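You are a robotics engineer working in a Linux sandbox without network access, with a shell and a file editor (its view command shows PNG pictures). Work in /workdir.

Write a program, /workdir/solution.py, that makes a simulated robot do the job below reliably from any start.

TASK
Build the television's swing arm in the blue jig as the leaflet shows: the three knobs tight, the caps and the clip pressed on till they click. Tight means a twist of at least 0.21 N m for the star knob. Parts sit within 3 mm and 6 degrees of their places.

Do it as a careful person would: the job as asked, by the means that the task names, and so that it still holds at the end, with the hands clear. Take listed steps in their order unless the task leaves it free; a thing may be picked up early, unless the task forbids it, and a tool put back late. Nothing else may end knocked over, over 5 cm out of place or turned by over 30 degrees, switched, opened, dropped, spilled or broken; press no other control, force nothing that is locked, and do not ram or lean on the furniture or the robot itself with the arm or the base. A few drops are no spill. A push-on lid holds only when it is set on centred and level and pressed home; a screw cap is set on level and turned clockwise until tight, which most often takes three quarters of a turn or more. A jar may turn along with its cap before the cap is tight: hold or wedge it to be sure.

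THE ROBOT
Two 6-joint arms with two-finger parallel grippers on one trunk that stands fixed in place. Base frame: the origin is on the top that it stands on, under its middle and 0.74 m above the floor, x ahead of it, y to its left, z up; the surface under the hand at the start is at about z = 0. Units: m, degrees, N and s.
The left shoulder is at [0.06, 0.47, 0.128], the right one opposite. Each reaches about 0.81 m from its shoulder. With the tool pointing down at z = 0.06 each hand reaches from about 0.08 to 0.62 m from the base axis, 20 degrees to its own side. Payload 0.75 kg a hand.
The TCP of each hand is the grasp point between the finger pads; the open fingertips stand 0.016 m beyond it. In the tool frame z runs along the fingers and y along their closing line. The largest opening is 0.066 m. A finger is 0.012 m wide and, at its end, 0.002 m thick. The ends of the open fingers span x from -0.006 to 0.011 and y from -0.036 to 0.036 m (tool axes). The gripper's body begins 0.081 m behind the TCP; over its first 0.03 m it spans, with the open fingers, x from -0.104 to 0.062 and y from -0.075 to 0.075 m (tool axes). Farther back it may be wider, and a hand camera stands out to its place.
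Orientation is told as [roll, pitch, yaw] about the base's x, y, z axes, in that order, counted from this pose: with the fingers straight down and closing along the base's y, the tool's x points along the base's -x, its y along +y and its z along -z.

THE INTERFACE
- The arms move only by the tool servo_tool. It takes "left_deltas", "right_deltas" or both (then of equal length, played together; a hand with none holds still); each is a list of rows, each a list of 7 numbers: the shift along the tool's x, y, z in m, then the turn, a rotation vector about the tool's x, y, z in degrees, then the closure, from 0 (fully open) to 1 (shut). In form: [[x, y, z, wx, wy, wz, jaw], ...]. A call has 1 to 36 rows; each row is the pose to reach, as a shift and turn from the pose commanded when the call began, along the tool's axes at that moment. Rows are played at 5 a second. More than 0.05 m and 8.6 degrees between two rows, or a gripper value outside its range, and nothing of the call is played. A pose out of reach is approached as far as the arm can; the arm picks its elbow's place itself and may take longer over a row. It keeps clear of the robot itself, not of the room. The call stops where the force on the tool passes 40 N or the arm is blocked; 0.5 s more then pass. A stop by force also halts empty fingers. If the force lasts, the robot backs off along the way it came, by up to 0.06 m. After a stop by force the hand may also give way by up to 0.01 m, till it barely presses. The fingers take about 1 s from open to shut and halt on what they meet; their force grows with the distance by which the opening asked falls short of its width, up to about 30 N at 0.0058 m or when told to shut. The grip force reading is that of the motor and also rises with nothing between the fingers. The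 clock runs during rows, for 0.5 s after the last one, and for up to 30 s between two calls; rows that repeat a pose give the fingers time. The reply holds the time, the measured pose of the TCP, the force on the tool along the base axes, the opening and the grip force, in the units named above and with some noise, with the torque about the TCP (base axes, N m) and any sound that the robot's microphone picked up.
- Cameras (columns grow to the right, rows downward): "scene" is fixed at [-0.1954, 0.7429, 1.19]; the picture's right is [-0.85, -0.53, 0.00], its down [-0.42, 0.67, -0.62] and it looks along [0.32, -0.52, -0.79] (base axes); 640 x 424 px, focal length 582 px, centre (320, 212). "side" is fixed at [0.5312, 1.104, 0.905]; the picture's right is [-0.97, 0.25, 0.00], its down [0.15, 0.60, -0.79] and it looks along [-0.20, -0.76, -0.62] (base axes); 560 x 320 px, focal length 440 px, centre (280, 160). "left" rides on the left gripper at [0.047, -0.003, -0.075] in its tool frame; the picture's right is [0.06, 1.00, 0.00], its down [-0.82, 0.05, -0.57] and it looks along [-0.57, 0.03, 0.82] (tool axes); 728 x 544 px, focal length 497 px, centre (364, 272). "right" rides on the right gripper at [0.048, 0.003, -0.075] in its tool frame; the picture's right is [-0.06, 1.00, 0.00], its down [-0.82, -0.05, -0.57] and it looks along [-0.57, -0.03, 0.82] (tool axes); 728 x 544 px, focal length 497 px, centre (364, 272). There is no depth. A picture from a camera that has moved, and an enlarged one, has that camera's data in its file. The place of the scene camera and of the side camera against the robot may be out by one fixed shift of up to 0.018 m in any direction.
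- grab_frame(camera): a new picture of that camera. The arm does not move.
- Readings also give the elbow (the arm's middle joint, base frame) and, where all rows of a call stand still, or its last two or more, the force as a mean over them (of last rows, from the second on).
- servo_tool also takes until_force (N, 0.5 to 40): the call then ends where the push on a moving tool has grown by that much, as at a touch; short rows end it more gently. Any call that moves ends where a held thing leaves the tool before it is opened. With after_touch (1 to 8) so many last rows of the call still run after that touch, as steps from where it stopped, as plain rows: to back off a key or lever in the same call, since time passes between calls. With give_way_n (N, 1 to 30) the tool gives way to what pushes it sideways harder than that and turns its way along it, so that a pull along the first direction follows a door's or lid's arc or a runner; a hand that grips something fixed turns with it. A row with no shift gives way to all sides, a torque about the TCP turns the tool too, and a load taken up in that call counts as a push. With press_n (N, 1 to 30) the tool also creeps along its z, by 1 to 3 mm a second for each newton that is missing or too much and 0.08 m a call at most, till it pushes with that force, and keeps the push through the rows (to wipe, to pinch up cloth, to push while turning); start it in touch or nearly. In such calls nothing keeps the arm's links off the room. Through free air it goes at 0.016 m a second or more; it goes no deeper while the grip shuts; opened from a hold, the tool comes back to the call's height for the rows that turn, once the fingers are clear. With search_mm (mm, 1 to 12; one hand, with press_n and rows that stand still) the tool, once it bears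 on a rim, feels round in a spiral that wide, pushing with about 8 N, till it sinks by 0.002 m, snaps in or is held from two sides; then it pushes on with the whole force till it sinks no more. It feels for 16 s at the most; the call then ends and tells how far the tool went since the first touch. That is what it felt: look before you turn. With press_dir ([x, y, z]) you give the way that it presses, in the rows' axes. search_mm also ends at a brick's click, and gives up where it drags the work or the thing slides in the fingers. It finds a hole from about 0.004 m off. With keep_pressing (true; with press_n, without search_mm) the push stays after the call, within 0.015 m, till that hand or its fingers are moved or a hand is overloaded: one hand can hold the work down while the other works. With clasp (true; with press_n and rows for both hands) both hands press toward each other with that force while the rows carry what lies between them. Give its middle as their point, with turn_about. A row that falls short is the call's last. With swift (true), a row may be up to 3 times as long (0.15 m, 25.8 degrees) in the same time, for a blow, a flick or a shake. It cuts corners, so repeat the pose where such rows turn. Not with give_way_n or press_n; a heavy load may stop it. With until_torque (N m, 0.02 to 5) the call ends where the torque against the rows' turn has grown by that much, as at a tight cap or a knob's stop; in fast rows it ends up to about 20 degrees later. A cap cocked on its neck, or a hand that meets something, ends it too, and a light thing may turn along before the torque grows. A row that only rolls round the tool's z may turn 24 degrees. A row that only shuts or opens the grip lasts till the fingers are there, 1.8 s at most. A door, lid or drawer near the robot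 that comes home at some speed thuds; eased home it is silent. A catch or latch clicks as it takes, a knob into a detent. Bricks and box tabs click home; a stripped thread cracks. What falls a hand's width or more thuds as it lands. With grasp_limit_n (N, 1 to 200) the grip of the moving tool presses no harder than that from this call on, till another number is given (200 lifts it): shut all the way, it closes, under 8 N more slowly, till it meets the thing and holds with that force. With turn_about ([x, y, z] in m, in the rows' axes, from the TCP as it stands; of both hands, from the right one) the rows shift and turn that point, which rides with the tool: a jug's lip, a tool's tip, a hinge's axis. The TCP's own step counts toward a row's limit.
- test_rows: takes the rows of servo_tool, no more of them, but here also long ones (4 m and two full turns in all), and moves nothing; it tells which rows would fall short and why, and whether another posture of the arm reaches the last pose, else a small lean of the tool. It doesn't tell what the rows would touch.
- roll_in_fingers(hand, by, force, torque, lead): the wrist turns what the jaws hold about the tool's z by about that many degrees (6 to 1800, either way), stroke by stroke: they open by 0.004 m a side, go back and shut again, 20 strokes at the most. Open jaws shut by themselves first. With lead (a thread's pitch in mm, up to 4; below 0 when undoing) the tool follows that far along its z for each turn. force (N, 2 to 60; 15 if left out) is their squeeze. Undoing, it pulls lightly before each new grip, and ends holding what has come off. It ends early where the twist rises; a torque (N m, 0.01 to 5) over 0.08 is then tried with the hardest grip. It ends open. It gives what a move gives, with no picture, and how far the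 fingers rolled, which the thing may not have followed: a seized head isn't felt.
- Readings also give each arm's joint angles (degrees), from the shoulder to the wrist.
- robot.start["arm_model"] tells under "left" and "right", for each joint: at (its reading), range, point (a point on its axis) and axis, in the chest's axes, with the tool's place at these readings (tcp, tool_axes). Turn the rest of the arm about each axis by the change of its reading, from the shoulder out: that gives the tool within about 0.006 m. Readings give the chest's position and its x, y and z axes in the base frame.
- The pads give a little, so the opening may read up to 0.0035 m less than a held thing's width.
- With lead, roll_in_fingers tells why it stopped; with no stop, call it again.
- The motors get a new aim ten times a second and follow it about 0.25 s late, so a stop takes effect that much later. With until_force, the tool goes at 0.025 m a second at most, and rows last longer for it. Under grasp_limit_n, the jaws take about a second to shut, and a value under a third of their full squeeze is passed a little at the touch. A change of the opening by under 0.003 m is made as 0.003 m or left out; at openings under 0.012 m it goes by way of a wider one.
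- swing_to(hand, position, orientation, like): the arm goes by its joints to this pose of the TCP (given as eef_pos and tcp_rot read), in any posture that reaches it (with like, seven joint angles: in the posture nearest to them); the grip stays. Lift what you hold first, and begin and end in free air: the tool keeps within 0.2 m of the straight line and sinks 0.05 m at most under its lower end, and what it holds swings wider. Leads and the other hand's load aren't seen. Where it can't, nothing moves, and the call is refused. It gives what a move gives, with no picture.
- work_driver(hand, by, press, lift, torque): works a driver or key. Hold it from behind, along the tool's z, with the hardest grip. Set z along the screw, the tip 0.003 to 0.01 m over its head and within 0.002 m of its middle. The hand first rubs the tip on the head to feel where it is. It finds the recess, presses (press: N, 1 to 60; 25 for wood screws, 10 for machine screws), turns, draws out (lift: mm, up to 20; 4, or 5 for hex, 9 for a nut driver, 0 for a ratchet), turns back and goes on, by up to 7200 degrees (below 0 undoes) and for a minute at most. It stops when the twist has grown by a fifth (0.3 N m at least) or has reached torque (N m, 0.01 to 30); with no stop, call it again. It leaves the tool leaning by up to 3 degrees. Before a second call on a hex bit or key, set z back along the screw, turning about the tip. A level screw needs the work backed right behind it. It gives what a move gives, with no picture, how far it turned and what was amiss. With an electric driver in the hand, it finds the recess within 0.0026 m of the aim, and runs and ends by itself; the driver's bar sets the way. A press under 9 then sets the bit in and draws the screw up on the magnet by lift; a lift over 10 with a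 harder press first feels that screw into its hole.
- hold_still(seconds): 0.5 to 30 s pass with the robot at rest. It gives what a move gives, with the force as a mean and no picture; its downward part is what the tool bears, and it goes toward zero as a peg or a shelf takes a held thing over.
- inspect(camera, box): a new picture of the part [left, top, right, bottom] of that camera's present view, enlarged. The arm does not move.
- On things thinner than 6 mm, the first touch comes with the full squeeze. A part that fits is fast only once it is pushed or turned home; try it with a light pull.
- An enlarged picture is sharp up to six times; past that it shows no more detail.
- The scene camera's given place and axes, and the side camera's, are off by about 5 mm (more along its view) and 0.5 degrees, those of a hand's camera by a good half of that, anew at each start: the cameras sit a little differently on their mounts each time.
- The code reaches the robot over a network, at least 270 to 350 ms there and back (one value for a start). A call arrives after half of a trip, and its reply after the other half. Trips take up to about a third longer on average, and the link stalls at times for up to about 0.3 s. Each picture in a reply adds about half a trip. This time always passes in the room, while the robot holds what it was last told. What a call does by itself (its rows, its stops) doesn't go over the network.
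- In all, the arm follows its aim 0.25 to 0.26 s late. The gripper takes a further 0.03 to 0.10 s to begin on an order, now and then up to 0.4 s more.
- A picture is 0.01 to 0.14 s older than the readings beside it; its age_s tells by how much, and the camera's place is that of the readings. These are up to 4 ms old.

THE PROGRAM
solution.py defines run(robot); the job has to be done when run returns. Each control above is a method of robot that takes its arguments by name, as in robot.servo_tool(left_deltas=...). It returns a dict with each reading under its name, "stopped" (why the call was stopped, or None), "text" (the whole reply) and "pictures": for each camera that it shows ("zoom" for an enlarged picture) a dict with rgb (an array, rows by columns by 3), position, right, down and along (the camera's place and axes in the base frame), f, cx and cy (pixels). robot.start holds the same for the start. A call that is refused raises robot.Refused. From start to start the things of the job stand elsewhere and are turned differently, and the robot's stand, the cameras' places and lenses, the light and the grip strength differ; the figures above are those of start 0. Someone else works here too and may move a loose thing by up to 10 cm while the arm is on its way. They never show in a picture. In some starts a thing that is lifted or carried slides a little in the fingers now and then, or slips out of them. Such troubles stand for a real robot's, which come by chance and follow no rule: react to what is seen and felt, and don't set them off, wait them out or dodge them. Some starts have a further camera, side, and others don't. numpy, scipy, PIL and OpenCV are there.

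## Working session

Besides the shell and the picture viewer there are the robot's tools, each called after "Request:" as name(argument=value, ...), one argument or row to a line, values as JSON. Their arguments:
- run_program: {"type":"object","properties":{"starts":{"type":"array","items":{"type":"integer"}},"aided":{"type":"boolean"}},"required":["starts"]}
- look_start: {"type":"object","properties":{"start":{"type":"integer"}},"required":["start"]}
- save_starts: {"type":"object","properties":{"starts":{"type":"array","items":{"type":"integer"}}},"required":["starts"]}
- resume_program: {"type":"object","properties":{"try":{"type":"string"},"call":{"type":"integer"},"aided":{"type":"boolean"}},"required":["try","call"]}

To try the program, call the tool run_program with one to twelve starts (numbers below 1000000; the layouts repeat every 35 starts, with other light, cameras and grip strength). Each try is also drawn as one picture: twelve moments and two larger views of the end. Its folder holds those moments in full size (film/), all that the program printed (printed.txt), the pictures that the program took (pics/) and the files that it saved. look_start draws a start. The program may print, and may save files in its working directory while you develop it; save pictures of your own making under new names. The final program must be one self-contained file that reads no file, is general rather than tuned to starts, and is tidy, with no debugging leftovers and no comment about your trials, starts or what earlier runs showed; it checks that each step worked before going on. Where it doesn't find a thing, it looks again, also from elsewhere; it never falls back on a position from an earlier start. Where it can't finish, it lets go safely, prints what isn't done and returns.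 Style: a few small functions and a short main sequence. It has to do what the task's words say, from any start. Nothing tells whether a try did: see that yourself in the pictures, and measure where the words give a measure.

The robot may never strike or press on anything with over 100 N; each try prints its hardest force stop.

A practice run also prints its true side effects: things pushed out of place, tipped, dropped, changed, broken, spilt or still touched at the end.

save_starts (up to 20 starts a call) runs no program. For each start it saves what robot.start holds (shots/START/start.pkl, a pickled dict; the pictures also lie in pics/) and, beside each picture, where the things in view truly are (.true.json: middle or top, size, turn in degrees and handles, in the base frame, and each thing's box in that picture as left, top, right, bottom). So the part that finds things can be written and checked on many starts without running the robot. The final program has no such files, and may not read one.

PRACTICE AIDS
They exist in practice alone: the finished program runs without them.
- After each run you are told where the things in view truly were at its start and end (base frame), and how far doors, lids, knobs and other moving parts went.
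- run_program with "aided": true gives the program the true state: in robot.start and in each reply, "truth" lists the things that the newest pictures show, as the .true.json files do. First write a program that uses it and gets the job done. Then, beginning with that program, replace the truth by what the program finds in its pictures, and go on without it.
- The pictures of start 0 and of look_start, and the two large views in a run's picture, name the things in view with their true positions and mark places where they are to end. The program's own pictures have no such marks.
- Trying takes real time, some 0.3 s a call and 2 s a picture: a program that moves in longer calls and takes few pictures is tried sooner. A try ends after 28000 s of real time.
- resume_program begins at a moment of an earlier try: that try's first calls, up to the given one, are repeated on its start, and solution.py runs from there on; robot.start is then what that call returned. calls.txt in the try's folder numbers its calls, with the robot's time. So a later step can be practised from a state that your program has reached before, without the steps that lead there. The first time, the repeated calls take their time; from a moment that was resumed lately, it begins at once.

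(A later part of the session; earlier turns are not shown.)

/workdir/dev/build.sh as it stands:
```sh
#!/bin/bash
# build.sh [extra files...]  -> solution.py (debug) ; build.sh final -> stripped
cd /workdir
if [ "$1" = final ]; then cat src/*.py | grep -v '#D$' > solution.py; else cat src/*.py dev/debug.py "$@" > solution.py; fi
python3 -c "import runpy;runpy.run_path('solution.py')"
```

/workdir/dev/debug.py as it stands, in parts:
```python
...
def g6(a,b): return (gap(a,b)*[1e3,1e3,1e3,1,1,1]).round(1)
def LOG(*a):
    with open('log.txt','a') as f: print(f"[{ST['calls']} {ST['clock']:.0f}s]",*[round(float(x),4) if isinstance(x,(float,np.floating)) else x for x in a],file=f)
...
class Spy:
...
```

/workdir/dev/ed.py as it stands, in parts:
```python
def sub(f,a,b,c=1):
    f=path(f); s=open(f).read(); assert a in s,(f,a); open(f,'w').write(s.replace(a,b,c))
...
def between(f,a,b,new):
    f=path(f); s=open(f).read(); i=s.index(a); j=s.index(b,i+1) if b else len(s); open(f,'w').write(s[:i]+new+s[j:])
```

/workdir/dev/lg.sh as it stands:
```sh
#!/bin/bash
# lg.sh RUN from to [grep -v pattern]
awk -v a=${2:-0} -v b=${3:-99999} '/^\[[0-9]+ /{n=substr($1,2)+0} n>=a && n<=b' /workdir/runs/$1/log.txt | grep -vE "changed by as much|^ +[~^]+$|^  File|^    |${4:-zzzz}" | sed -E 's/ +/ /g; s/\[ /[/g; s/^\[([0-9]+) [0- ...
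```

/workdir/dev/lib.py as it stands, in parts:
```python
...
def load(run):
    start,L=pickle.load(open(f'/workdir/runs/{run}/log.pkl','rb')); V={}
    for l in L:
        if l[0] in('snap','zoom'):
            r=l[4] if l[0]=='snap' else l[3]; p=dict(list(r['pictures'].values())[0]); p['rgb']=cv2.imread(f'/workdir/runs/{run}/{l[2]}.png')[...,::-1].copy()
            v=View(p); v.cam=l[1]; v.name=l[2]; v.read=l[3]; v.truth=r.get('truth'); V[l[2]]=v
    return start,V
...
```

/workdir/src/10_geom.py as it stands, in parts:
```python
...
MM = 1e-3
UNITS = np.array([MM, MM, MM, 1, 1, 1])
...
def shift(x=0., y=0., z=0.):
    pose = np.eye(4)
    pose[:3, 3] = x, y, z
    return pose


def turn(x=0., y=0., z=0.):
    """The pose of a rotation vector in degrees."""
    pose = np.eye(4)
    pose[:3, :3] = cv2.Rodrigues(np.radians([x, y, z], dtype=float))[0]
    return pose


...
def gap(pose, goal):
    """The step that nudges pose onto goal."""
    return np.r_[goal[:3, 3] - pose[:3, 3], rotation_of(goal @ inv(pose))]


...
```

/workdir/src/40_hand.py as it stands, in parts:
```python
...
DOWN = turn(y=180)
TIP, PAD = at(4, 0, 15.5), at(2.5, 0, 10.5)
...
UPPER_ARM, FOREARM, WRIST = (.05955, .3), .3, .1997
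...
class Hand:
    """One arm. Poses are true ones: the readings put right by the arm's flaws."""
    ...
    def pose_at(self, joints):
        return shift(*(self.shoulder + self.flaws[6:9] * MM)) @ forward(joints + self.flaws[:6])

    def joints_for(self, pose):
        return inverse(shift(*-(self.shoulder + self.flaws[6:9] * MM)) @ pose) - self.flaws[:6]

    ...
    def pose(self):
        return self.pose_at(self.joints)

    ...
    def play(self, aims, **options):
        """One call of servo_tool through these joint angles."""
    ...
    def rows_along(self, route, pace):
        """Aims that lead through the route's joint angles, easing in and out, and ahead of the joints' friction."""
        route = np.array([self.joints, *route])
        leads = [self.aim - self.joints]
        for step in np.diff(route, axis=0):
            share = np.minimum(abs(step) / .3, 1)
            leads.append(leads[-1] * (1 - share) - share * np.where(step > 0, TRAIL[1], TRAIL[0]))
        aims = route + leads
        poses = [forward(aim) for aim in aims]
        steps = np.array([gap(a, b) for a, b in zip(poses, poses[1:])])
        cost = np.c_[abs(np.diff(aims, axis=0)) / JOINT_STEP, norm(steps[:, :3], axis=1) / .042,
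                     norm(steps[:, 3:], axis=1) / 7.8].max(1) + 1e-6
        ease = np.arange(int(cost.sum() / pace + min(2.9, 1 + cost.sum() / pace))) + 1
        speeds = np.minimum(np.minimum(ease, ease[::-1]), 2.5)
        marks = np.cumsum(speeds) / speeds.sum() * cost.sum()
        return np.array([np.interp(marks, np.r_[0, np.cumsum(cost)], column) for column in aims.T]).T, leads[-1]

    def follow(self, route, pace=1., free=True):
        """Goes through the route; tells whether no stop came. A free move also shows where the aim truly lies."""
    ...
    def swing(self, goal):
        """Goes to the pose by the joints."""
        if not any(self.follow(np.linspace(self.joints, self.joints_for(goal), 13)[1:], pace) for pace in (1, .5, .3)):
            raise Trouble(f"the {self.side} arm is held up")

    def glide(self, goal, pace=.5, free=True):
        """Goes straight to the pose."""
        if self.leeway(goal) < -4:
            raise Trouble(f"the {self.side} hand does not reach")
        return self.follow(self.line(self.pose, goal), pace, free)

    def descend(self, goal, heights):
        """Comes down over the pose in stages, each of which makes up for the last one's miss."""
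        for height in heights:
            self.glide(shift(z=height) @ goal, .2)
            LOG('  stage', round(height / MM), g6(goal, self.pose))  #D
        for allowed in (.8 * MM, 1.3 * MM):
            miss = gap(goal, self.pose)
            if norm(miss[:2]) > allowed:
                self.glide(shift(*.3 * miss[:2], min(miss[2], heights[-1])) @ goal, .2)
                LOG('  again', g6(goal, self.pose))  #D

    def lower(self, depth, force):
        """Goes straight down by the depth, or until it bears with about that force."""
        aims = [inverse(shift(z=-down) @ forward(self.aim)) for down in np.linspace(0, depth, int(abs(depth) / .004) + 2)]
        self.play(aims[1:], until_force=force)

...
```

```bash
cd /workdir; for r in 3 12 7; do echo == $r; dev/lg.sh 018_start$r | grep -E "RES|STOPPED|Error|Trouble|Lost" | sed 's/ washer//; s/RES //' | cut -c1-130; done
```

```text
== 3
69 nylon 0 [-0.8 -0.5 -1.2] [-0.8 -1.1 -6. ] seen [-0.5 -0.9 -5.5] slid [0.1 -0.2 0.4]
78 nylon 1 [0. -0.9 1. ] [-0.3 0.5 -2.2] seen [0.1 0.4 -1.3] slid [0.4 -0.3 4.4]
86 nylon 2 [0.9 0.2 2.7] [-0.2 -1. -7.7] seen [-0.5 -0.9 -7.2] slid [0.2 -0.2 1.5]
95 STOPPED  it sank and bears again, or is held from two sides
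95 mid [0.5 -0.6 -5.5] 7.2
96 nylon 3 [1.2 -0.8 -1.5] [0. -0. -29.3] seen [0. 0.2 -28.5] slid [0.2 -0.3 0.8]
105 nylon 0 [-0. 1.1 3.1] [-0.2 -0.2 -8.3] seen [-0. 0. -7.9] slid [0.1 -0.1 -0.1]
113 nylon 1 [-1.1 -0.1 0.1] [-0.6 -0.9 -8.4] seen [-0.6 -0.8 -7.7] slid [0.1 -0.2 0. ]
121 nylon 2 [0.7 -0.9 3.5] [-0.6 -1.2 -6.9] seen [-0.3 -0.9 -6. ] slid [0.2 -0.4 -0. ]
129 STOPPED  it sank and bears again, or is held from two sides
129 mid [-1. 0.4 -2.3] 5.7
130 nylon 3 [-1. 0.8 3.4] [-0.5 0.1 -29.2] seen [-0.4 0.2 -28.4] slid [0.2 -0.3 1. ]
140 nylon 0 [-2. 0.6 0.7] [-0.4 -1.4 -6.2] seen [-0.3 -1. -5.2] slid [0.2 -0.3 0.2]
148 nylon 1 [1.3 0.4 5.6] [0.2 -0.9 -6.1] seen [-0. -0.9 -5.3] slid [0.1 -0.3 0.1]
156 nylon 2 [0. -1.1 3.5] [-0.1 -1.2 -9.5] seen [-0.1 -1.3 -9. ] slid [0.1 -0.3 0. ]
165 mid [-1.4 0. 0.2] 23.6
166 nylon 3 [-1.1 0.3 6.3] [-0.4 -0.4 -29.1] seen [-0.4 -0.6 -28.5] slid [0.3 -0.3 0.9]
187 steel 0 [0.5 0.7 0.5] [-1.3 -0.6 -4.5] seen [-1.1 -0. -4.2] slid [-0.1 0.2 -0.3]
197 steel 1 [0.4 0.6 0.7] [-0.8 -1.8 -6.6] seen [-0.5 -1. -6.5] slid [-0.3 0.5 -1.1]
205 steel 2 [-0.7 0.8 3.5] [-0.3 -0.1 -9.2] seen [-0. 0.6 -9.1] slid [-0.3 0.5 -1.1]
214 mid [-0.2 -0.3 -0.4] 21.1
215 steel 3 [-0.9 0.7 5.3] [-0.5 -1.3 -17.9] seen [-0.4 -1.1 -18. ] slid [0. 0.6 -0.2]
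224 steel 0 [0. 0. -2.1] [-0.3 -0. -13.2] seen [-0.2 0.4 -13.1] slid [-0.2 0.3 -0.6]
232 steel 1 [-0.9 -0.1 0.8] [-0.3 -1.3 -11. ] seen [-0.3 -0.5 -11. ] slid [-0.4 0.6 -1.2]
240 steel 2 [0.5 0.7 5.1] [-0. 0.2 -3.3] seen [0.3 0.9 -3.6] slid [-0.4 0.6 -1.1]
249 STOPPED  it sank and bears again, or is held from two sides
249 mid [0.7 1.2 0.7] 6.5
250 steel 3 [0.7 1.1 0.8] [-0.8 -1.2 -19.4] seen [-0.7 -0.5 -20.2] slid [-0.5 1.1 -1. ]
258 steel 0 [-0.3 -1.7 2.2] [-0.8 -1.4 -7.1] seen [-0.6 -0.7 -7.1] slid [-0.3 0.4 -0.8]
267 steel 1 [-0. 0.2 2.6] [0. 0.2 -4.7] seen [0.2 0.8 -5. ] slid [-0.3 0.6 -1.1]
275 steel 2 [-0.9 0.1 3.1] [-0.8 -0.6 1. ] seen [-0.6 0.1 0.8] slid [-0.3 0.5 -0.8]
283 STOPPED  it sank and bears again, or is held from two sides
283 mid [1. -1.1 1.5] 12.6
284 steel 3 [1.4 -0.7 1.1] [-0.3 -0.4 -19.2] seen [-0. 0.3 -18.9] slid [-0.1 0.1 -0.8]
== 12
68 nylon 0 [-1.4 -0.6 2.6] [-0.9 -0.2 -5.4] seen [-0.8 -0.2 -5.3] slid [0.1 -0.1 0.4]
77 nylon 1 [1.6 -1.5 2.7] [-0.3 -0.7 -8.9] seen [-0.1 -0.5 -9.1] slid [-0. 0.1 -0.1]
86 nylon 2 [0.3 0.4 1.2] [-0.1 1.9 -3. ] seen [0.4 1. -2.7] slid [1.1 -0.5 10. ]
94 STOPPED  it sank and bears again, or is held from two sides
94 mid [0.4 -0.3 -3.2] 6.8
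95 nylon 3 [0.7 0.3 1.9] [0.3 -0.3 -27.1] seen [0.2 -0.2 -27. ] slid [0.1 -0. 0.4]
104 nylon 0 [0.2 0.3 0.6] [-0.1 0.3 -3.3] seen [0.3 -0.2 -3.3] slid [1. -0.4 4.8]
112 nylon 1 [-1.5 0.6 5.4] [-1. -1.2 -6.4] seen [-0.9 -1. -6.2] slid [0.1 -0.2 1.2]
122 nylon 2 [-0.1 -1.5 1.7] [-0.4 -1.4 -6.1] seen [-0.1 -1.1 -6.1] slid [0. -0. -0.1]
133 mid [-0.6 1.1 -0.4] 18.8
134 nylon 3 [-2.3 0.4 2.1] [-3. -2.6 -0.4] seen [-2.5 -1.9 -1.2] slid [-0.4 0.9 0.5]
142 nylon 0 [-1.7 -0.7 5. ] [-0.9 -1.4 -5.4] seen [-0.6 -1.2 -5.4] slid [-0. 0.1 -0.1]
151 nylon 1 [1.2 -1. 2.4] [0.3 -0.1 -5.7] seen [0.4 0.1 -5.6] slid [0.1 -0.1 0.1]
160 nylon 2 [0.6 -2.4 2.2] [-0.1 -1. -4.3] seen [0.1 -0.9 -3.9] slid [0.1 -0.2 0.2]
168 STOPPED  it sank and bears again, or is held from two sides
168 mid [-1. -0.3 2.8] 9.1
169 nylon 3 [-1.7 -0.4 7.2] [0.1 -0.6 -26.8] seen [0.4 -0.2 -26.7] slid [0. 0.1 0.1]
192 steel 0 [-0.7 -0. -0.5] [-0.4 -0.2 -6.9] seen [-0.5 -0.4 -7.1] slid [0.3 -0.2 4.5]
201 steel 1 [-0.3 -0.5 0.5] [-1. -0.9 -6.6] seen [-0.7 -0.9 -6.9] slid [-0.1 -0.1 0.5]
209 steel 2 [-0.3 0.4 1.6] [-0.7 0.4 -7.5] seen [-0.5 0.2 -7.6] slid [0.1 -0.1 0. ]
218 STOPPED  it sank and bears again, or is held from two sides
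218 mid [-0.2 2.4 0.1] 13.9
219 steel 3 [-1.1 1.2 3.3] [0.4 0.5 -11.3] seen [-0.5 0.2 -9.4] slid [0.9 -2.3 2.5]
229 steel 0 [2.1 1. 2.4] [3.9 1.3 -1.4] seen [3.6 0.8 -1. ] slid [0.5 -0.6 12.7]
237 steel 1 [-0.3 0.8 5.3] [-1.6 -1. -3.3] seen [-1.1 -1.1 -3.5] slid [0. 0. 1.3]
247 steel 2 [1.1 2.4 6.4] [2.6 4.5 4.8] seen [2.8 4.2 4.5] slid [-0.1 0.2 -0.1]
256 STOPPED  it sank and bears again, or is held from two sides
256 mid [0.4 3.2 5.4] 9.4
257 steel 3 [-0.3 0.3 4.7] [5.4 5.7 -3.3] seen [5.1 5.7 -9.7] slid [2.9 5.5 1.2]
<run_path>.Trouble: the steel is not in the fingers as it should be
== 7
70 nylon 0 [-1.3 -0.7 0.7] [-0.1 0.4 -3.7] seen [-0.2 0.6 -3.3] slid [0.1 -0.1 -0.1]
78 nylon 1 [0.9 -0.3 3.8] [1.6 -1.1 -6.3] seen [1.5 -1.2 -6.2] slid [0.1 -0.2 0.2]
86 nylon 2 [0. 0.6 2.7] [1. -0.7 -7.1] seen [1. -0.1 -7.2] slid [-0. 0.1 -0.6]
96 mid [1. -1.6 -3.1] 20.8
97 nylon 3 [1.1 -1.6 1.5] [10.4 -6.8 -29.9] seen [10.4 -6.9 -29.6] slid [0.2 -0.3 0.1]
105 nylon 0 [0.3 1. 4.3] [-0. 0.6 -5.6] seen [0.1 0.8 -5.5] slid [0.1 -0.2 0.1]
114 nylon 1 [-1.4 -0.5 0.5] [-1.6 1.2 -5.5] seen [-1.7 1.4 -5.2] slid [0.1 -0.1 -0. ]
123 nylon 2 [0.5 -2.2 -0.3] [0.7 -1.7 -4.2] seen [0.5 -1.4 -4.1] slid [0.1 -0.1 -0.1]
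132 mid [-1.6 0.5 -3. ] 18.8
133 nylon 3 [-1.4 0.5 3.8] [6.6 2.9 -29.3] seen [6.2 3.2 -29.5] slid [0.1 -0.1 -0.2]
142 nylon 0 [-0.5 -1.2 2.2] [-1.3 -0.9 -4.3] seen [-1.5 -0.7 -4.3] slid [-0. 0.1 -0.5]
152 nylon 1 [1.8 -0.6 -0.3] [1.9 2. -3.9] seen [1.8 2.1 -4.2] slid [0. -0. -0.4]
162 nylon 2 [1. -1.8 2.2] [-0.7 -2.3 -5.8] seen [-1.1 -2. -5.6] slid [0.1 -0.2 0.3]
172 mid [-0.2 0. -0.8] 25.0
173 nylon 3 [-0.6 -1.5 1.8] [1.4 -1.5 -29.4] seen [1.1 -1.5 -29.1] slid [0.1 -0.1 -0.2]
195 steel 0 [-1.3 0.7 -0.5] [-1.9 -0.3 -6.6] seen [-1.8 -0.1 -6.1] slid [0.1 -0.2 0.2]
206 steel 1 [-0. -1.4 2. ] [-1. -3.3 -8.7] seen [-1. -3.4 -8.4] slid [0.2 -0.3 0.4]
218 steel 2 [-1.2 0.3 1.5] [0.7 -3.8 -8.7] seen [0.5 -3.7 -8.1] slid [0.2 -0.3 0.4]
230 mid [-1.6 1. 1. ] 22.3
231 steel 3 [-1.8 0.4 3.6] [1. 0.9 -20.4] seen [1.2 0.7 -20.3] slid [0.1 -0.3 0.1]
243 steel 0 [1. -0.3 0.7] [0.3 -1. -10.2] seen [0. -1.2 -9.9] slid [0.1 -0.2 0.1]
254 steel 1 [-0.6 0.4 5.4] [-1.2 1.5 1.1] seen [-1.5 1.8 0.9] slid [-0.1 0.1 -0.2]
266 steel 2 [0.1 1.5 5.8] [1.6 4. 3.6] seen [0.3 4.5 3.6] slid [-0. 0.1 -0.1]
268 STOPPED  the held thing left the tool
<run_path>.Lost: the steel has got lost
```

```bash
cd /workdir; cat dev/ed.py
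cd dev; python3 - <<'EOF'
from ed import *
sub(40,"share = np.minimum(abs(step) / .3, 1)","share = np.minimum(abs(step) / .05, 1)")
between(40,"    def descend(","    def lower(",'''    def bent_to(self, goal, point):
        """The joint angles that bring a point of the tool to its place at the goal by shoulder and wrist alone."""
        joints = np.eye(6)[[1, 3, 4, 5]]

        def miss(turns):
            return (gap(goal @ point, self.pose_at(self.joints + turns @ joints) @ point) / UNITS)[[0, 1, 2, 5]]

        return self.joints + least_squares(miss, np.zeros(4)).x @ joints

    def trim(self, goal, point, allowed):
        """Sets the wrist so that the shoulder alone, which moves in jerks, will bring the point to the goal."""
        for k in range(6):
            turns = (self.bent_to(goal, point) - self.joints) * (0, 0, 0, 1, 1, 1)
            turns *= abs(np.radians(turns)) * WRIST > allowed * (1 + k / 5)
            LOG('  trim', (np.radians(self.bent_to(goal, point) - self.joints) * WRIST / MM)[3:].round(1))  #D
            if not turns[3:5].any():
                break
            self.follow([self.joints + turns], .2)

    def dip(self, goal, point):
        """Comes down to the goal's height by the shoulder alone."""
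        self.follow([self.joints + np.maximum(self.bent_to(goal, point) - self.joints, 0) * np.eye(6)[1]], .2)

    def descend(self, goal, heights):
        pass

''')
EOF
cd ..; cat > dev/t2.py <<'EOF'


def run(robot):
    try:
        robot=Spy(robot); rng=np.random.default_rng(1)
        for side,s in(('right',-1),('left',1)):
            hand=Hand(robot,side); hand.swing(hand.home)
            for k in range(7):
                r=rng.uniform(.3,.48); goal=shift(*hand.shoulder[:2],.19)@turn(z=-s*rng.uniform(0,50))@shift(r)@turn(z=rng.uniform(-90,90))@DOWN
                j=hand.joints_for(goal); hand.swing(shift(0,.03,.05)@goal); hand.glide(hand.pose_at(j-(0,np.degrees(.02/r),0,0,0,0)),.3)
                hand.trim(goal,PAD,.00025); hand.dip(shift(z=.008)@goal,PAD); a=g6(goal@PAD,hand.pose@PAD); hand.trim(goal,PAD,.00025); hand.dip(goal,PAD)
                LOG('RES',round(r,2),a[:3],g6(goal@PAD,hand.pose@PAD))
            hand.swing(hand.home)
    except Exception: LOG(traceback.format_exc())
EOF
dev/build.sh dev/t2.py
```

```text
def sub(f,a,b,c=1):
    f=path(f); s=open(f).read(); assert a in s,(f,a); open(f,'w').write(s.replace(a,b,c))
def path(f):
    import glob
    return glob.glob(f'/workdir/src/{f}_*.py')[0] if isinstance(f,int) else '/workdir/'+f
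def between(f,a,b,new):
    f=path(f); s=open(f).read(); i=s.index(a); j=s.index(b,i+1) if b else len(s); open(f,'w').write(s[:i]+new+s[j:])
```

Request:
run_program(
  starts=[12],
  aided=true,
)

```text
start 12: the program ran to its end; ended at 301 s after 196 calls; force stops 0; side effects: none; picture: runs/019_start12/film.png
truly, at the start (base frame, m): nylon washer middle [0.251, -0.441, 0.02], turned 86.0 degrees; flanged bush middle [0.448, -0.335, 0.012], turned -34.0 degrees; long arm middle [0.109, -0.217, 0.035], turned -93.0 degrees; steel washer middle [0.315, -0.446, 0.02], turned 86.0 degrees; nylon washer middle [0.246, -0.505, 0.02], turned 86.0 degrees; flanged bush middle [0.479, -0.441, 0.012], turned 45.0 degrees; short arm middle [0.429, 0.073, 0.035], turned -2.0 degrees; steel washer middle [0.31, -0.51, 0.02], turned 86.0 degrees; nylon washer middle [0.241, -0.568, 0.02], turned 86.0 degrees; flanged bush middle [0.426, -0.503, 0.012], turned 10.0 degrees; swivel head middle [0.104, 0.29, 0.02], turned 4.0 degrees; steel washer middle [0.305, -0.573, 0.02], turned 86.0 degrees; television plate middle [0.157, 0.147, 0.013], turned 4.0 degrees; star knob middle [0.402, -0.235, 0.009], turned 12.0 degrees; star knob middle [0.439, -0.578, 0.009], turned 22.0 degrees; star knob middle [0.405, -0.708, 0.009], turned -12.0 degrees
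truly, at the end (base frame, m): nylon washer middle [0.251, -0.441, 0.02], turned 86.0 degrees; flanged bush middle [0.448, -0.335, 0.012], turned -34.0 degrees; long arm middle [0.109, -0.217, 0.035], turned -93.0 degrees; steel washer middle [0.315, -0.446, 0.02], turned 86.0 degrees; nylon washer middle [0.246, -0.505, 0.02], turned 86.0 degrees; flanged bush middle [0.479, -0.441, 0.012], turned 45.0 degrees; short arm middle [0.429, 0.073, 0.035], turned -2.0 degrees; steel washer middle [0.31, -0.51, 0.02], turned 86.0 degrees; nylon washer middle [0.241, -0.568, 0.02], turned 86.0 degrees; flanged bush middle [0.426, -0.503, 0.012], turned 10.0 degrees; swivel head middle [0.104, 0.29, 0.02], turned 4.0 degrees; steel washer middle [0.305, -0.573, 0.02], turned 86.0 degrees; television plate middle [0.157, 0.147, 0.013], turned 4.0 degrees; star knob middle [0.402, -0.235, 0.009], turned 12.0 degrees; star knob middle [0.439, -0.578, 0.009], turned 22.0 degrees; star knob middle [0.405, -0.708, 0.009], turned -12.0 degrees
```

```bash
cd /workdir; dev/lg.sh 019_start12 | sed -E 's/^[0-9]+ //; s/trim \[([^ ]+) ([^ ]+) [^]]*\]/(\1,\2)/' | tr '\n' ' ' | sed -E 's/(RES [^]]*\][^]]*\])/\1\n/g'
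```

```text
(-3.,-0.6) (2.4,-0.8) (0.6,-0.6) (-0.3,-0.5) (-1.2,0.6) (2.4,-0.2) (-1.4,-1.2) (0.5,2.2) (-0.2,-0.9) (-0.3,-0.) RES 0.39 [-2.8 -0.8 8.5] [-0. 0.2 0.1 0.8 -0.4 0.2]
 (-0.,-1.6) (0.1,0.2) (0.1,0.6) (0.7,-1.) (0.4,0.2) (-0.4,0.8) (-0.7,-0.6) (1.3,-0.8) RES 0.47 [-0.9 -0.4 13. ] [-0.2 1.3 2. 0.8 -0.7 0.1]
 (-1.6,1.1) (1.2,-1.) (-0.3,0.) (0.5,-0.7) (0.5,-0.8) (-0.8,-0.7) (0.5,0.) (-0.2,0.1) RES 0.45 [-1.6 -1.2 9.5] [0.2 1.4 2.4 0.5 -0.6 -0.2]
 (-1.9,0.1) (2.6,-0.3) (-0.,0.7) (-0.6,-0.4) (0.4,-2.) (0.9,-0.1) (-1.5,1.2) (1.,-2.) (-0.4,1.) (-0.2,-0.4) (0.4,0.6) (0.2,-0.6) RES 0.3 [-1.3 0.9 9.5] [1.3 0.5 2.3 0.4 -1.3 0.1]
 (-0.3,1.5) (0.8,-0.7) (-0.5,-0.6) (-0.3,0.8) (0.4,-0.4) (0.8,-1.) (-0.9,0.6) (0.5,-0.4) (-1.6,0.7) (1.8,-0.3) (-0.5,-1.1) RES 0.36 [-1.3 -2.2 8.4] [0.4 0.4 1.2 0.1 -0.2 0.3]
 (-0.8,3.1) (0.1,-1.) (0.3,-0.3) (0.5,-1.) (-0.,-0.8) (-0.6,-0.9) (-0.,0.9) (1.,-1.3) (-0.6,0.6) RES 0.38 [-2.1 -0.7 7.9] [0.3 -0.7 2.9 0.1 -0.2 -0.2]
 (-2.,1.9) (0.5,-0.1) (-1.7,-1.) (2.1,0.9) (-0.9,-1.) (0.2,-0.6) (1.,1.4) (-0.7,-1.5) (-0.1,1.5) (0.9,-0.9) (-0.6,0.4) (-0.4,0.9) RES 0.34 [-0.3 -1.1 11.4] [-2. -0.8 1.4 -0.1 0.3 -0.2]
 (0.,-0.2) (1.3,-0.2) (-0.,-0.3) RES 0.35 [-2.1 -0.5 9.1] [-0. 0.2 0.1 0.2 -0.5 0. ]
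 (-2.2,1.5) (0.2,-2.8) (1.,1.8) (-0.5,-0.8) (0.3,-0.8) (0.4,0.9) (1.1,-1.4) (0.3,0.9) (-0.1,0.7) (-0.1,-2.3) (0.1,1.8) (0.1,-0.9) RES 0.47 [-2.5 0.4 7.1] [2.3 -1.7 3.7 -0.4 -1.1 -0.1]
 (-1.3,-1.8) (0.1,-0.5) (0.2,-0.7) (0.8,0.5) (0.2,-0.1) (-0.4,-1.3) (1.1,0.5) (-1.1,-0.8) (0.4,0.1) (0.4,0.9) (-0.2,-1.2) RES 0.35 [-3.4 0.9 12.5] [1.4 0.2 1.7 -0.3 -1.8 0. ]
 (-0.5,-0.5) (0.7,-0.3) (0.2,-0.8) (0.,-0.8) (0.,-0.8) (-0.4,-0.6) (-0.9,1.3) (1.5,-0.7) (-1.1,0.1) (0.3,0.6) (0.7,-0.9) (-0.9,-0.7) RES 0.39 [-0. 0.9 10.6] [1.5 -1.7 2. -0.7 -1.2 0.6]
 (0.9,1.6) (-0.3,-0.5) (1.6,-0.) (-1.1,0.6) (0.1,-0.9) (0.2,0.3) (1.1,1.) (-1.1,-2.4) (-0.2,1.) (1.,-0.3) (-0.4,-1.7) (-1.1,1.) RES 0.44 [-0.4 -1.1 6.8] [-1.1 -0.2 2.6 -0.1 -0.4 -0.2]
 (-1.9,0.3) (1.4,0.2) (-0.5,-0.4) (-0.6,1.1) (0.5,-0.7) (-0.5,1.) (0.9,-1.9) (-1.1,1.4) (0.2,-0.7) (0.3,0.9) (0.6,-1.) (-1.,1.4) RES 0.31 [-3.7 0.7 8.9] [-2. 0. 0.7 -0.9 0.3 -0.2]
 (0.6,1.3) (-0.5,-0.3) (-0.4,0.4) (-0.1,-0.9) (0.7,-0.3) (-1.3,0.1) (1.6,0.9) (0.1,-1.7) (-0.9,-0.1) (0.5,-0.2) (-0.1,1.2) (0.1,-2.) RES 0.31 [-1.4 -1. 8.9] [2.5 -1.3 0.3 -0.3 -1.2 -0.1]
 
```

```bash
cd /workdir; cat > dev/t2.py <<'EOF'


def run(robot):
    try:
        robot=Spy(robot); rng=np.random.default_rng(1)
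        hand=Hand(robot,'right'); hand.swing(hand.home)
        goal=shift(*hand.shoulder[:2],.17)@turn(z=30)@shift(.42)@turn(z=20)@DOWN
        hand.swing(goal); out=[]
        def go(d,rows=1):
            hand.play(np.linspace(hand.aim,hand.aim+d,rows+1)[1:]); out.append((hand.aim.copy(),hand.joints.copy()))
        for k in range(3): go(np.zeros(6))
        for j in (3,4,0):
            for s in [1]*8+[-1]*12+[1]*8: go(np.eye(6)[j]*.08*s)
        for s in [1]*12: go(np.eye(6)[1]*.2*s)
        pickle.dump(out,open('o.pkl','wb'))
    except Exception: LOG(traceback.format_exc())
EOF
dev/build.sh dev/t2.py
```

```text
(no output)
```

Request:
run_program(
  starts=[12],
  aided=true,
)

```text
start 12: the program ran to its end; ended at 106 s after 102 calls; force stops 0; side effects: none; picture: runs/020_start12/film.png
truly, at the start (base frame, m): nylon washer middle [0.251, -0.441, 0.02], turned 86.0 degrees; flanged bush middle [0.448, -0.335, 0.012], turned -34.0 degrees; long arm middle [0.109, -0.217, 0.035], turned -93.0 degrees; steel washer middle [0.315, -0.446, 0.02], turned 86.0 degrees; nylon washer middle [0.246, -0.505, 0.02], turned 86.0 degrees; flanged bush middle [0.479, -0.441, 0.012], turned 45.0 degrees; short arm middle [0.429, 0.073, 0.035], turned -2.0 degrees; steel washer middle [0.31, -0.51, 0.02], turned 86.0 degrees; nylon washer middle [0.241, -0.568, 0.02], turned 86.0 degrees; flanged bush middle [0.426, -0.503, 0.012], turned 10.0 degrees; swivel head middle [0.104, 0.29, 0.02], turned 4.0 degrees; steel washer middle [0.305, -0.573, 0.02], turned 86.0 degrees; television plate middle [0.157, 0.147, 0.013], turned 4.0 degrees; star knob middle [0.402, -0.235, 0.009], turned 12.0 degrees; star knob middle [0.439, -0.578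, 0.009], turned 22.0 degrees; star knob middle [0.405, -0.708, 0.009], turned -12.0 degrees
truly, at the end (base frame, m): nylon washer middle [0.251, -0.441, 0.02], turned 86.0 degrees; flanged bush middle [0.448, -0.335, 0.012], turned -34.0 degrees; long arm middle [0.109, -0.217, 0.035], turned -93.0 degrees; steel washer middle [0.315, -0.446, 0.02], turned 86.0 degrees; nylon washer middle [0.246, -0.505, 0.02], turned 86.0 degrees; flanged bush middle [0.479, -0.441, 0.012], turned 45.0 degrees; short arm middle [0.429, 0.073, 0.035], turned -2.0 degrees; steel washer middle [0.31, -0.51, 0.02], turned 86.0 degrees; nylon washer middle [0.241, -0.568, 0.02], turned 86.0 degrees; flanged bush middle [0.426, -0.503, 0.012], turned 10.0 degrees; swivel head middle [0.104, 0.29, 0.02], turned 4.0 degrees; steel washer middle [0.305, -0.573, 0.02], turned 86.0 degrees; television plate middle [0.157, 0.147, 0.013], turned 4.0 degrees; star knob middle [0.402, -0.235, 0.009], turned 12.0 degrees; star knob middle [0.439, -0.578, 0.009], turned 22.0 degrees; star knob middle [0.405, -0.708, 0.009], turned -12.0 degrees
```

```bash
cd /workdir; python3 - <<'EOF'
import pickle,numpy as np
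np.set_printoptions(suppress=True,linewidth=250)
o=pickle.load(open('runs/020_start12/o.pkl','rb')); A=np.array([a for a,b in o]); Q=np.array([b for a,b in o])
d=np.round((Q-Q[0])*100).astype(int)
for (j,a,b) in ((3,0,31),(4,31,59),(0,59,87),(1,87,99)):
    print('joint',j+1,'aim',*np.round((A-A[0])[a:b,j]*100).astype(int))
    for k in range(6):
        if np.ptp(d[a:b,k])>6: print('   q',k+1,*d[a:b,k])
EOF
sed -n 20p runs/020_start12/replies.txt | cut -c1-700
```

```text
joint 4 aim 0 0 0 8 16 24 32 40 48 56 64 56 48 40 32 24 16 8 0 -8 -16 -24 -32 -24 -16 -8 0 8 16 24 32
   q 1 0 0 0 0 1 1 1 1 1 1 1 1 1 1 -8 -8 -8 -8 -8 -8 -11 -30 -30 -30 -30 -30 -31 -28 -28 -28 -29
   q 2 0 0 0 3 6 3 1 1 1 1 1 1 1 1 2 2 2 1 5 5 -1 -1 -1 -1 -1 2 1 1 1 1 5
   q 3 0 0 0 -9 -12 -7 -5 -5 -5 -5 -5 -5 -5 -5 -5 -5 -5 -3 -9 -9 -3 -4 -4 -3 -3 -7 -4 12 12 12 6
   q 4 0 0 0 1 1 14 14 14 14 14 14 14 14 14 14 14 14 4 4 4 8 8 8 8 8 8 8 8 8 8 27
   q 5 0 0 0 -26 -25 -33 -34 -34 -34 -34 -34 -34 -34 -34 -35 -35 -35 -39 -37 -37 -47 -45 -45 -47 -47 -46 -48 -64 -64 -64 -55
   q 6 0 0 0 -10 -9 -51 -50 -60 -60 -60 -60 -60 -60 -60 -70 -70 -70 -68 -68 -68 -72 -81 -81 -81 -81 -81 -82 -79 -79 -79 -83
joint 5 aim 8 16 24 32 40 48 56 64 56 48 40 32 24 16 8 0 -8 -16 -24 -32 -24 -16 -8 0 8 16 24 32
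   q 1 -29 -29 -29 -28 -27 -27 -27 -27 -27 -27 -24 -24 -24 -29 -18 -18 -17 -18 -18 -18 -18 -18 -17 -17 -17 -19 -19 -19
   q 3 6 6 6 7 9 9 9 9 9 9 4 4 4 6 6 6 15 12 12 12 12 12 11 11 11 12 14 14
   q 4 27 27 27 29 29 29 29 29 29 29 22 22 22 22 22 22 17 17 17 17 17 17 17 17 17 20 20 20
   q 5 -55 -55 -55 -30 -31 -31 -31 -31 -31 -31 -14 -14 -14 -14 -14 -14 -62 -62 -62 -62 -62 -62 -61 -61 -61 -71 -39 -39
   q 6 -83 -83 -83 -82 -81 -81 -81 -81 -81 -81 -77 -77 -77 -71 -60 -60 -50 -50 -50 -50 -50 -50 -49 -49 -49 -52 -51 -51
joint 1 aim 8 16 24 32 40 48 56 64 56 48 40 32 24 16 8 0 -8 -16 -24 -32 -24 -16 -8 0 8 16 24 32
   q 1 -19 -19 -8 -7 -7 -1 4 44 44 44 40 40 34 34 34 13 -3 -17 -26 -35 -35 -35 -35 -35 -26 -6 -6 -4
   q 2 0 0 4 -1 -1 1 1 0 0 0 -4 -4 8 8 8 1 3 -1 14 16 16 16 16 16 15 13 13 13
   q 3 14 14 12 19 19 10 10 13 13 13 19 19 4 4 4 12 11 13 -6 -6 -6 -6 -6 -6 -3 -4 -4 -3
   q 4 20 20 29 42 42 42 42 29 29 29 33 33 20 20 20 23 26 22 22 22 22 22 22 22 22 13 13 13
   q 5 -39 -39 -37 -45 -45 -39 -39 -35 -35 -35 -46 -46 -37 -37 -37 -47 -26 -15 -10 -13 -13 -13 -13 -13 -14 -16 -16 -16
   q 6 -51 -51 -52 -73 -73 -66 -71 -69 -69 -69 -84 -84 -69 -69 -69 -70 -67 -69 -69 -67 -67 -67 -67 -67 -49 -48 -48 -56
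joint 2 aim 20 40 60 80 100 120 140 160 180 200 220 240
   q 1 18 21 14 18 20 17 16 18 17 18 15 15
   q 2 24 21 17 47 55 58 98 105 136 138 177 179
   q 3 -11 -7 7 10 8 14 16 11 11 11 7 15
   q 4 13 10 16 16 12 12 17 14 13 13 18 18
   q 5 -19 -43 -40 -41 -37 -47 -44 -37 -37 -38 -29 -38
   q 6 -53 -50 -58 -44 -42 -44 -46 -44 -55 -53 -57 -57
20 servo_tool {'right_deltas': 1} clock: 23.3 | left_eef_pos: [0.2997, 0.4704, 0.3254] | left_tcp_rot: [-0.1, 0.6, -0.1] | left_ft_force: [-1.5, -0.3, -0.2] | left_moment: [-0.04, 0.03, 0.0] | left_width: 0.066 | left_grasp_force: 0.0 | left_joint angles: [-0.1, -19.3, 0.0, 91.0, 0.1, 108.9, -0.2] | left_elbow: [0.0169, 0.4699, 0.431] | right_eef_pos: [0.4232, -0.2569, 0.1706] | right_tcp_rot: [-0.1, -0.3, 50.4] | right_ft_force: [-9.2, -4.4, -3.0] | right_moment: [-0.02, -0.14, 0.0] | right_width: 0.066 | right_grasp_force: 0.0 | right_joint angles: [30.4, 12.4, 0.0, 84.9, 0.0, 82.5, -20.0] | right_elbow: [0.166, -0.4081, 0.408] | right joints allow a turn about the tool's z of: [190.0, -15
```

```bash
cd /workdir; sed -n 5,42p runs/020_start12/replies.txt | sed -E 's/.*right_eef_pos: (\[[^]]*\]) . right_tcp_rot: (\[[^]]*\]).*right_moment: (\[[^]]*\]).*right_joint angles: (\[[^]]*\]).*/\1 \2 \4 \3/' | tr -d ','
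```

```text
[0.4219 -0.2575 0.1705] [-0.1 0.1 49.8] [30.5 12.4 0.0 84.9 -0.2 82.8 -19.4] [-0.13 0.33 -0.03]
[0.4219 -0.2575 0.1705] [-0.1 0.1 49.8] [30.5 12.4 0.0 84.9 -0.2 82.8 -19.4] [-0.13 0.38 -0.03]
[0.423 -0.2568 0.1707] [-0.2 -0.2 49.9] [30.5 12.4 0.0 84.9 -0.2 82.5 -19.4] [-0.13 0.37 -0.04]
[0.4231 -0.2567 0.1707] [-0.2 -0.2 49.9] [30.5 12.4 0.0 84.9 -0.2 82.5 -19.4] [0.03 0.07 -0.04]
[0.4229 -0.2563 0.1707] [-0.1 -0.3 50.3] [30.5 12.4 0.0 84.9 0.0 82.5 -19.8] [-0.02 -0.08 0.01]
[0.4228 -0.2563 0.1707] [-0.1 -0.3 50.3] [30.5 12.4 0.0 84.9 0.0 82.5 -19.8] [-0.05 -0.08 -0.01]
[0.4228 -0.2563 0.1707] [-0.1 -0.3 50.4] [30.5 12.4 0.0 84.9 0.0 82.5 -19.9] [-0.23 0.24 -0.02]
[0.4228 -0.2563 0.1707] [-0.1 -0.3 50.4] [30.5 12.4 0.0 84.9 0.0 82.5 -19.9] [-0.24 0.22 -0.01]
[0.4228 -0.2563 0.1707] [-0.1 -0.3 50.4] [30.5 12.4 0.0 84.9 0.0 82.5 -19.9] [-0.17 0.14 0.03]
[0.4228 -0.2563 0.1707] [-0.1 -0.3 50.4] [30.5 12.4 0.0 84.9 0.0 82.5 -19.9] [-0.05 -0.07 0.01]
[0.4228 -0.2563 0.1707] [-0.1 -0.3 50.4] [30.5 12.4 0.0 84.9 0.0 82.5 -19.9] [-0.11 0.03 0.04]
[0.4228 -0.2563 0.1707] [-0.1 -0.3 50.4] [30.5 12.4 0.0 84.9 0.0 82.5 -19.9] [-0.11 0.0 0.01]
[0.4228 -0.2563 0.1707] [-0.1 -0.3 50.4] [30.5 12.4 0.0 84.9 0.0 82.5 -19.9] [-0.08 0.0 0.0]
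[0.4232 -0.2569 0.1706] [-0.1 -0.3 50.4] [30.4 12.4 0.0 84.9 0.0 82.5 -20.0] [0.0 -0.14 -0.01]
[0.4232 -0.2569 0.1706] [-0.1 -0.3 50.4] [30.4 12.4 0.0 84.9 0.0 82.5 -20.0] [-0.04 -0.12 -0.01]
[0.4232 -0.2569 0.1706] [-0.1 -0.3 50.4] [30.4 12.4 0.0 84.9 0.0 82.5 -20.0] [-0.02 -0.14 0.0]
[0.4234 -0.2571 0.1706] [-0.2 -0.3 50.4] [30.4 12.4 0.0 84.9 -0.1 82.5 -20.0] [-0.04 0.27 -0.03]
[0.4236 -0.257 0.1706] [-0.2 -0.3 50.4] [30.4 12.4 0.0 84.9 -0.1 82.4 -20.0] [-0.1 0.35 -0.04]
[0.4236 -0.257 0.1706] [-0.2 -0.3 50.4] [30.4 12.4 0.0 84.9 -0.1 82.4 -20.0] [-0.1 0.33 -0.01]
[0.4237 -0.2571 0.1707] [-0.2 -0.4 50.4] [30.4 12.4 0.0 84.9 -0.1 82.4 -20.0] [-0.12 0.35 -0.02]
[0.4244 -0.2583 0.1708] [-0.2 -0.4 50.3] [30.2 12.4 0.0 84.9 -0.1 82.3 -20.2] [-0.15 0.35 -0.01]
[0.4244 -0.2583 0.1708] [-0.2 -0.4 50.3] [30.2 12.4 0.0 84.9 -0.1 82.3 -20.2] [-0.11 0.33 -0.02]
[0.4244 -0.2583 0.1707] [-0.2 -0.4 50.3] [30.2 12.4 0.0 84.9 -0.1 82.3 -20.2] [-0.17 0.33 -0.03]
[0.4244 -0.2583 0.1707] [-0.2 -0.4 50.3] [30.2 12.4 0.0 84.9 -0.1 82.3 -20.2] [-0.07 0.32 -0.04]
[0.4245 -0.2582 0.1707] [-0.2 -0.4 50.3] [30.2 12.4 0.0 84.9 -0.1 82.3 -20.2] [-0.11 0.36 -0.03]
[0.4245 -0.2583 0.1706] [-0.2 -0.4 50.3] [30.2 12.4 0.0 84.9 -0.1 82.3 -20.2] [-0.16 0.38 -0.01]
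[0.4243 -0.2582 0.1698] [-0.2 -0.4 50.3] [30.2 12.4 0.0 85.1 -0.1 82.2 -20.1] [-0.12 0.38 0.03]
[0.4243 -0.2582 0.1698] [-0.2 -0.4 50.3] [30.2 12.4 0.0 85.1 -0.1 82.2 -20.1] [-0.01 0.16 0.03]
[0.4243 -0.2582 0.1698] [-0.2 -0.4 50.3] [30.2 12.4 0.0 85.1 -0.1 82.2 -20.1] [0.0 0.2 0.02]
[0.424 -0.2577 0.1698] [0.0 -0.4 50.3] [30.2 12.4 0.0 85.1 0.1 82.2 -20.1] [-0.14 0.01 -0.01]
[0.424 -0.2577 0.1698] [0.0 -0.4 50.3] [30.2 12.4 0.0 85.1 0.1 82.2 -20.1] [-0.14 0.05 0.0]
[0.424 -0.2577 0.1698] [0.0 -0.4 50.3] [30.2 12.4 0.0 85.1 0.1 82.2 -20.1] [-0.12 0.03 0.0]
[0.424 -0.2577 0.1698] [0.0 -0.4 50.3] [30.2 12.4 0.0 85.1 0.1 82.2 -20.1] [-0.13 0.07 0.06]
[0.4231 -0.258 0.17] [0.1 -0.2 50.3] [30.2 12.4 0.0 85.1 0.1 82.4 -20.1] [0.14 -0.34 0.04]
[0.423 -0.258 0.17] [0.1 -0.2 50.3] [30.2 12.4 0.0 85.1 0.1 82.4 -20.1] [0.1 -0.32 0.04]
[0.423 -0.258 0.17] [0.1 -0.2 50.3] [30.2 12.4 0.0 85.1 0.1 82.4 -20.1] [0.05 -0.33 -0.03]
[0.423 -0.258 0.17] [0.1 -0.2 50.3] [30.2 12.4 0.0 85.1 0.1 82.4 -20.1] [0.06 -0.24 0.05]
[0.423 -0.258 0.17] [0.1 -0.2 50.3] [30.2 12.4 0.0 85.1 0.1 82.4 -20.1] [0.02 -0.21 0.01]
```

```bash
cd /workdir
for r in 12 3 0 8 7; do echo == $r; dev/lg.sh 017_start$r | awk '/ step /{p=($0~/ arm |head/ && $0~/final/)} p' | grep -E "step|down|DOWN|STOPPED|TROUBLE|ERR" | sed -E 's/\] \[[^]]*\]$/]/; s/(step.*final).*/\n\1/; s/STOPPED +it sank.*/sank/; s/TRUE.*tilt/tilt/; s/DOWN [a-z]+ [a-z]+/DOWN/; s/^[0-9]+ down/d/' | cut -c1-70 | tr '\n' ' ' | sed 's/step/\n/g'; echo; done
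```

```text
== 12
179  
 long arm right -0.01 final d [-0.9 -1. 7.4 -0.2 -0.2 -0.2] d [-0.5 -1.3 6.3 -0.6 -0.2 -0.3] 197 sank d [-0.5 0.1 -5.4 -2. -0.1 -0.1] 199 DOWN 0 [-0.4 0.2 1.6 1.5 -1.7 0.1] 202 tilt 1 [0.04, 0.115] ERR [-1.6 -1.2 3. ] 480  
 short arm right -0.05 final d [-1.4 -1.5 8.7 0.3 -0. 0.2] d [0.6 0.5 6.9 0.6 -1. -0.4] d [0.1 -0.5 2.9 2.1 -2.9 0.1] 506 DOWN 0 [-2.7 3.9 8.4 4. -0.9 0.6] d [0.1 0.1 2.1 0.1 0.2 -0.1] 513 DOWN 2 [0.2 -0.6 8.9 4. 1.8 0.4] d [-0.5 -0.3 2. 0.2 -0.4 0.3] 520 DOWN 2 [-0.2 -0.3 2.5 0.5 -0.2 0.2] 523 tilt 0 [0.07, 0.141] ERR [-1.8 0.1 2. ] 
== 3
90  
 long arm right -0.03 final d [0.1 1.7 10.1 0.8 -0.7 0.3] 104 sank d [0.2 0.1 0.3 0.8 -0.8 -0.5] 106 DOWN 3 [0.8 0. 0.6 0.1 -0.9 -0.5] 109 tilt 0 [0.041, 0.112] ERR [-0.7 -1.5 1. ] 265  
 short arm right -0.11 final d [-1.5 -0.5 2.9 -0.2 0.2 0.1] 282 DOWN 2 [-0.9 -0.1 8.1 4.3 2. -0.6] d [-0.8 -0.9 8.9 -0.5 0.5 -0.4] 289 sank d [-0.3 0.6 -1.7 -1.4 0.7 -0.3] 291 DOWN 3 [0.2 0. -2.5 -1.1 -0.5 -0.4] 294 tilt 0 [0.07, 0.141] ERR [-0.4 -0.2 2. ] 412  
 swivel head right -0.05 final d [-1.2 -0.8 21.5 -0.1 0.3 -0.1] d [0.8 0.2 1.2 0.5 -0.5 -0.5] 431 DOWN 3 [0.4 -0.1 2.4 -0.8 0.7 -0.5] 434 tilt 0 [0.1, 0.139] ERR [0.5 -0.5 2. ] 
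== 0
114  
 long arm left -0.16 final d [-1. 0.5 8. -0.5 -0.2 -0.2] 135 sank d [0.4 -1.3 -1.5 -0.2 0.1 -0.3] 137 DOWN 3 [-0.3 -1.1 -0.5 -0.2 0.2 -0.1] 140 tilt 0 [0.041, 0.112] ERR [1.5 1.1 1. ] 
== 8
237  
 long arm left -0.15 final d [0.6 -1.5 5.7 -0.8 -0.6 -0.1] d [0.2 -1.6 3.2 -1.6 -0.5 0.2] 254 DOWN 3 [0.7 -0.4 17.6 8. -3.3 -0.1] d [-0.7 -0.4 6.9 -0. 0.2 -0.3] d [1.4 0.7 -2.9 -1.4 0.2 -0.8] 264 DOWN 3 [-0.2 2.6 -1.8 -0.9 1.3 0.1] 267 tilt 0 [0.041, 0.112] ERR [0.9 0. 1. ] 413  
 short arm left -0.18 final d [0.1 -1. 5.4 -0.4 -0.2 0. ] 429 sank d [-1.5 1.8 -5.4 -3.1 -1.8 0.2] 431 DOWN 3 [-1.3 1.9 0.6 -0. 0.3 0.1] 434 tilt 0 [0.07, 0.141] ERR [-1.2 1.4 2. ] 
== 7
109  
 long arm left -0.06 final d [-0.6 -0.8 4.3 0.2 0.3 -0.2] d [-0.3 -2.2 -1.6 -0.4 -0. -0.1] 127 DOWN 3 [-0.4 -2.1 -1.3 -0.1 0.2 -0.1] 130 tilt 0 [0.041, 0.112] ERR [0.1 -0.5 1. ] 277  
 short arm left -0.02 final d [0.7 -0.1 6.6 -0.7 -0. -0.5] d [-1.9 0.8 -2.6 -1.2 -0.3 0.8] 297 DOWN 3 [-1.9 1.2 2.6 1.4 1.1 0.7] 300 tilt 0 [0.07, 0.141] ERR [-1.2 2.9 2. ] 437  
 swivel head left -0.58 final d [0. -0.1 -0.2 -0.6 -0.1 0.3] 455 DOWN 2 [0.5 0.7 0.2 -0.2 -0.1 0.3] 458 tilt 4 [0.098, 0.142] ERR [-1.6 -1.5 3. ] 
```

```bash
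cd /workdir; for r in runs/01[5678]_start*; do r=$(basename $r); dev/lg.sh $r | awk -v r=$r '/ step /{s=$1" "$3" "$4" "$5} / width /{w=$1} /left the tool|SOUND|got lost/{print r": step",s,"grip@"w,"|",$0}' | cut -c1-150; done | grep -v "Lost:" | sed 's/STOPPED  the held thing//; s/TROUBLE the//; s/_start/_/'
```

```text
016_8: step 90 bush right -1.0 grip@98 | 99  left the tool
017_0: step 191 knob left -0.01 grip@198 | 230  knob has got lost
017_0: step 303 knob left -0.01 grip@311 | 357  knob has got lost
017_0: step 363 knob left -0.03 grip@369 | 418  knob has got lost
017_12: step 54 nylon washer right grip@61 | 78  left the tool
017_12: step 54 nylon washer right grip@61 | 78  nylon washer has got lost
017_12: step 301 nylon washer right grip@308 | 352  nylon washer has got lost
017_12: step 430 bush right -0.01 grip@436 | 438  left the tool
017_12: step 430 bush right -0.01 grip@436 | 438  bush has got lost
017_12: step 523 steel washer right grip@529 | 531  left the tool
017_12: step 523 steel washer right grip@529 | 531 SOUND heard: thud
017_12: step 523 steel washer right grip@529 | 531  steel washer has got lost
017_12: step 706 nylon washer right grip@621 | 708  nylon washer has got lost
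017_12: step 767 nylon washer right grip@621 | 770  nylon washer has got lost
017_12: step 878 nylon washer right grip@621 | 881  nylon washer has got lost
017_3: step 132 knob right -0.01 grip@138 | 153  knob has got lost
017_3: step 536 plate right -3.65 grip@544 | 552  plate has got lost
017_7: step 529 plate left -2.86 grip@537 | 588  plate has got lost
017_8: step 69 nylon washer left grip@76 | 78  left the tool
017_8: step 69 nylon washer left grip@76 | 78  nylon washer has got lost
017_8: step 171 bush right -1.01 grip@180 | 181  bush has got lost
017_8: step 200 bush left -0.0 grip@209 | 210  bush has got lost
017_8: step 382 bush right -0.54 grip@363 | 385  bush has got lost
018_7: step 179 steel washer right grip@185 | 268  left the tool
```

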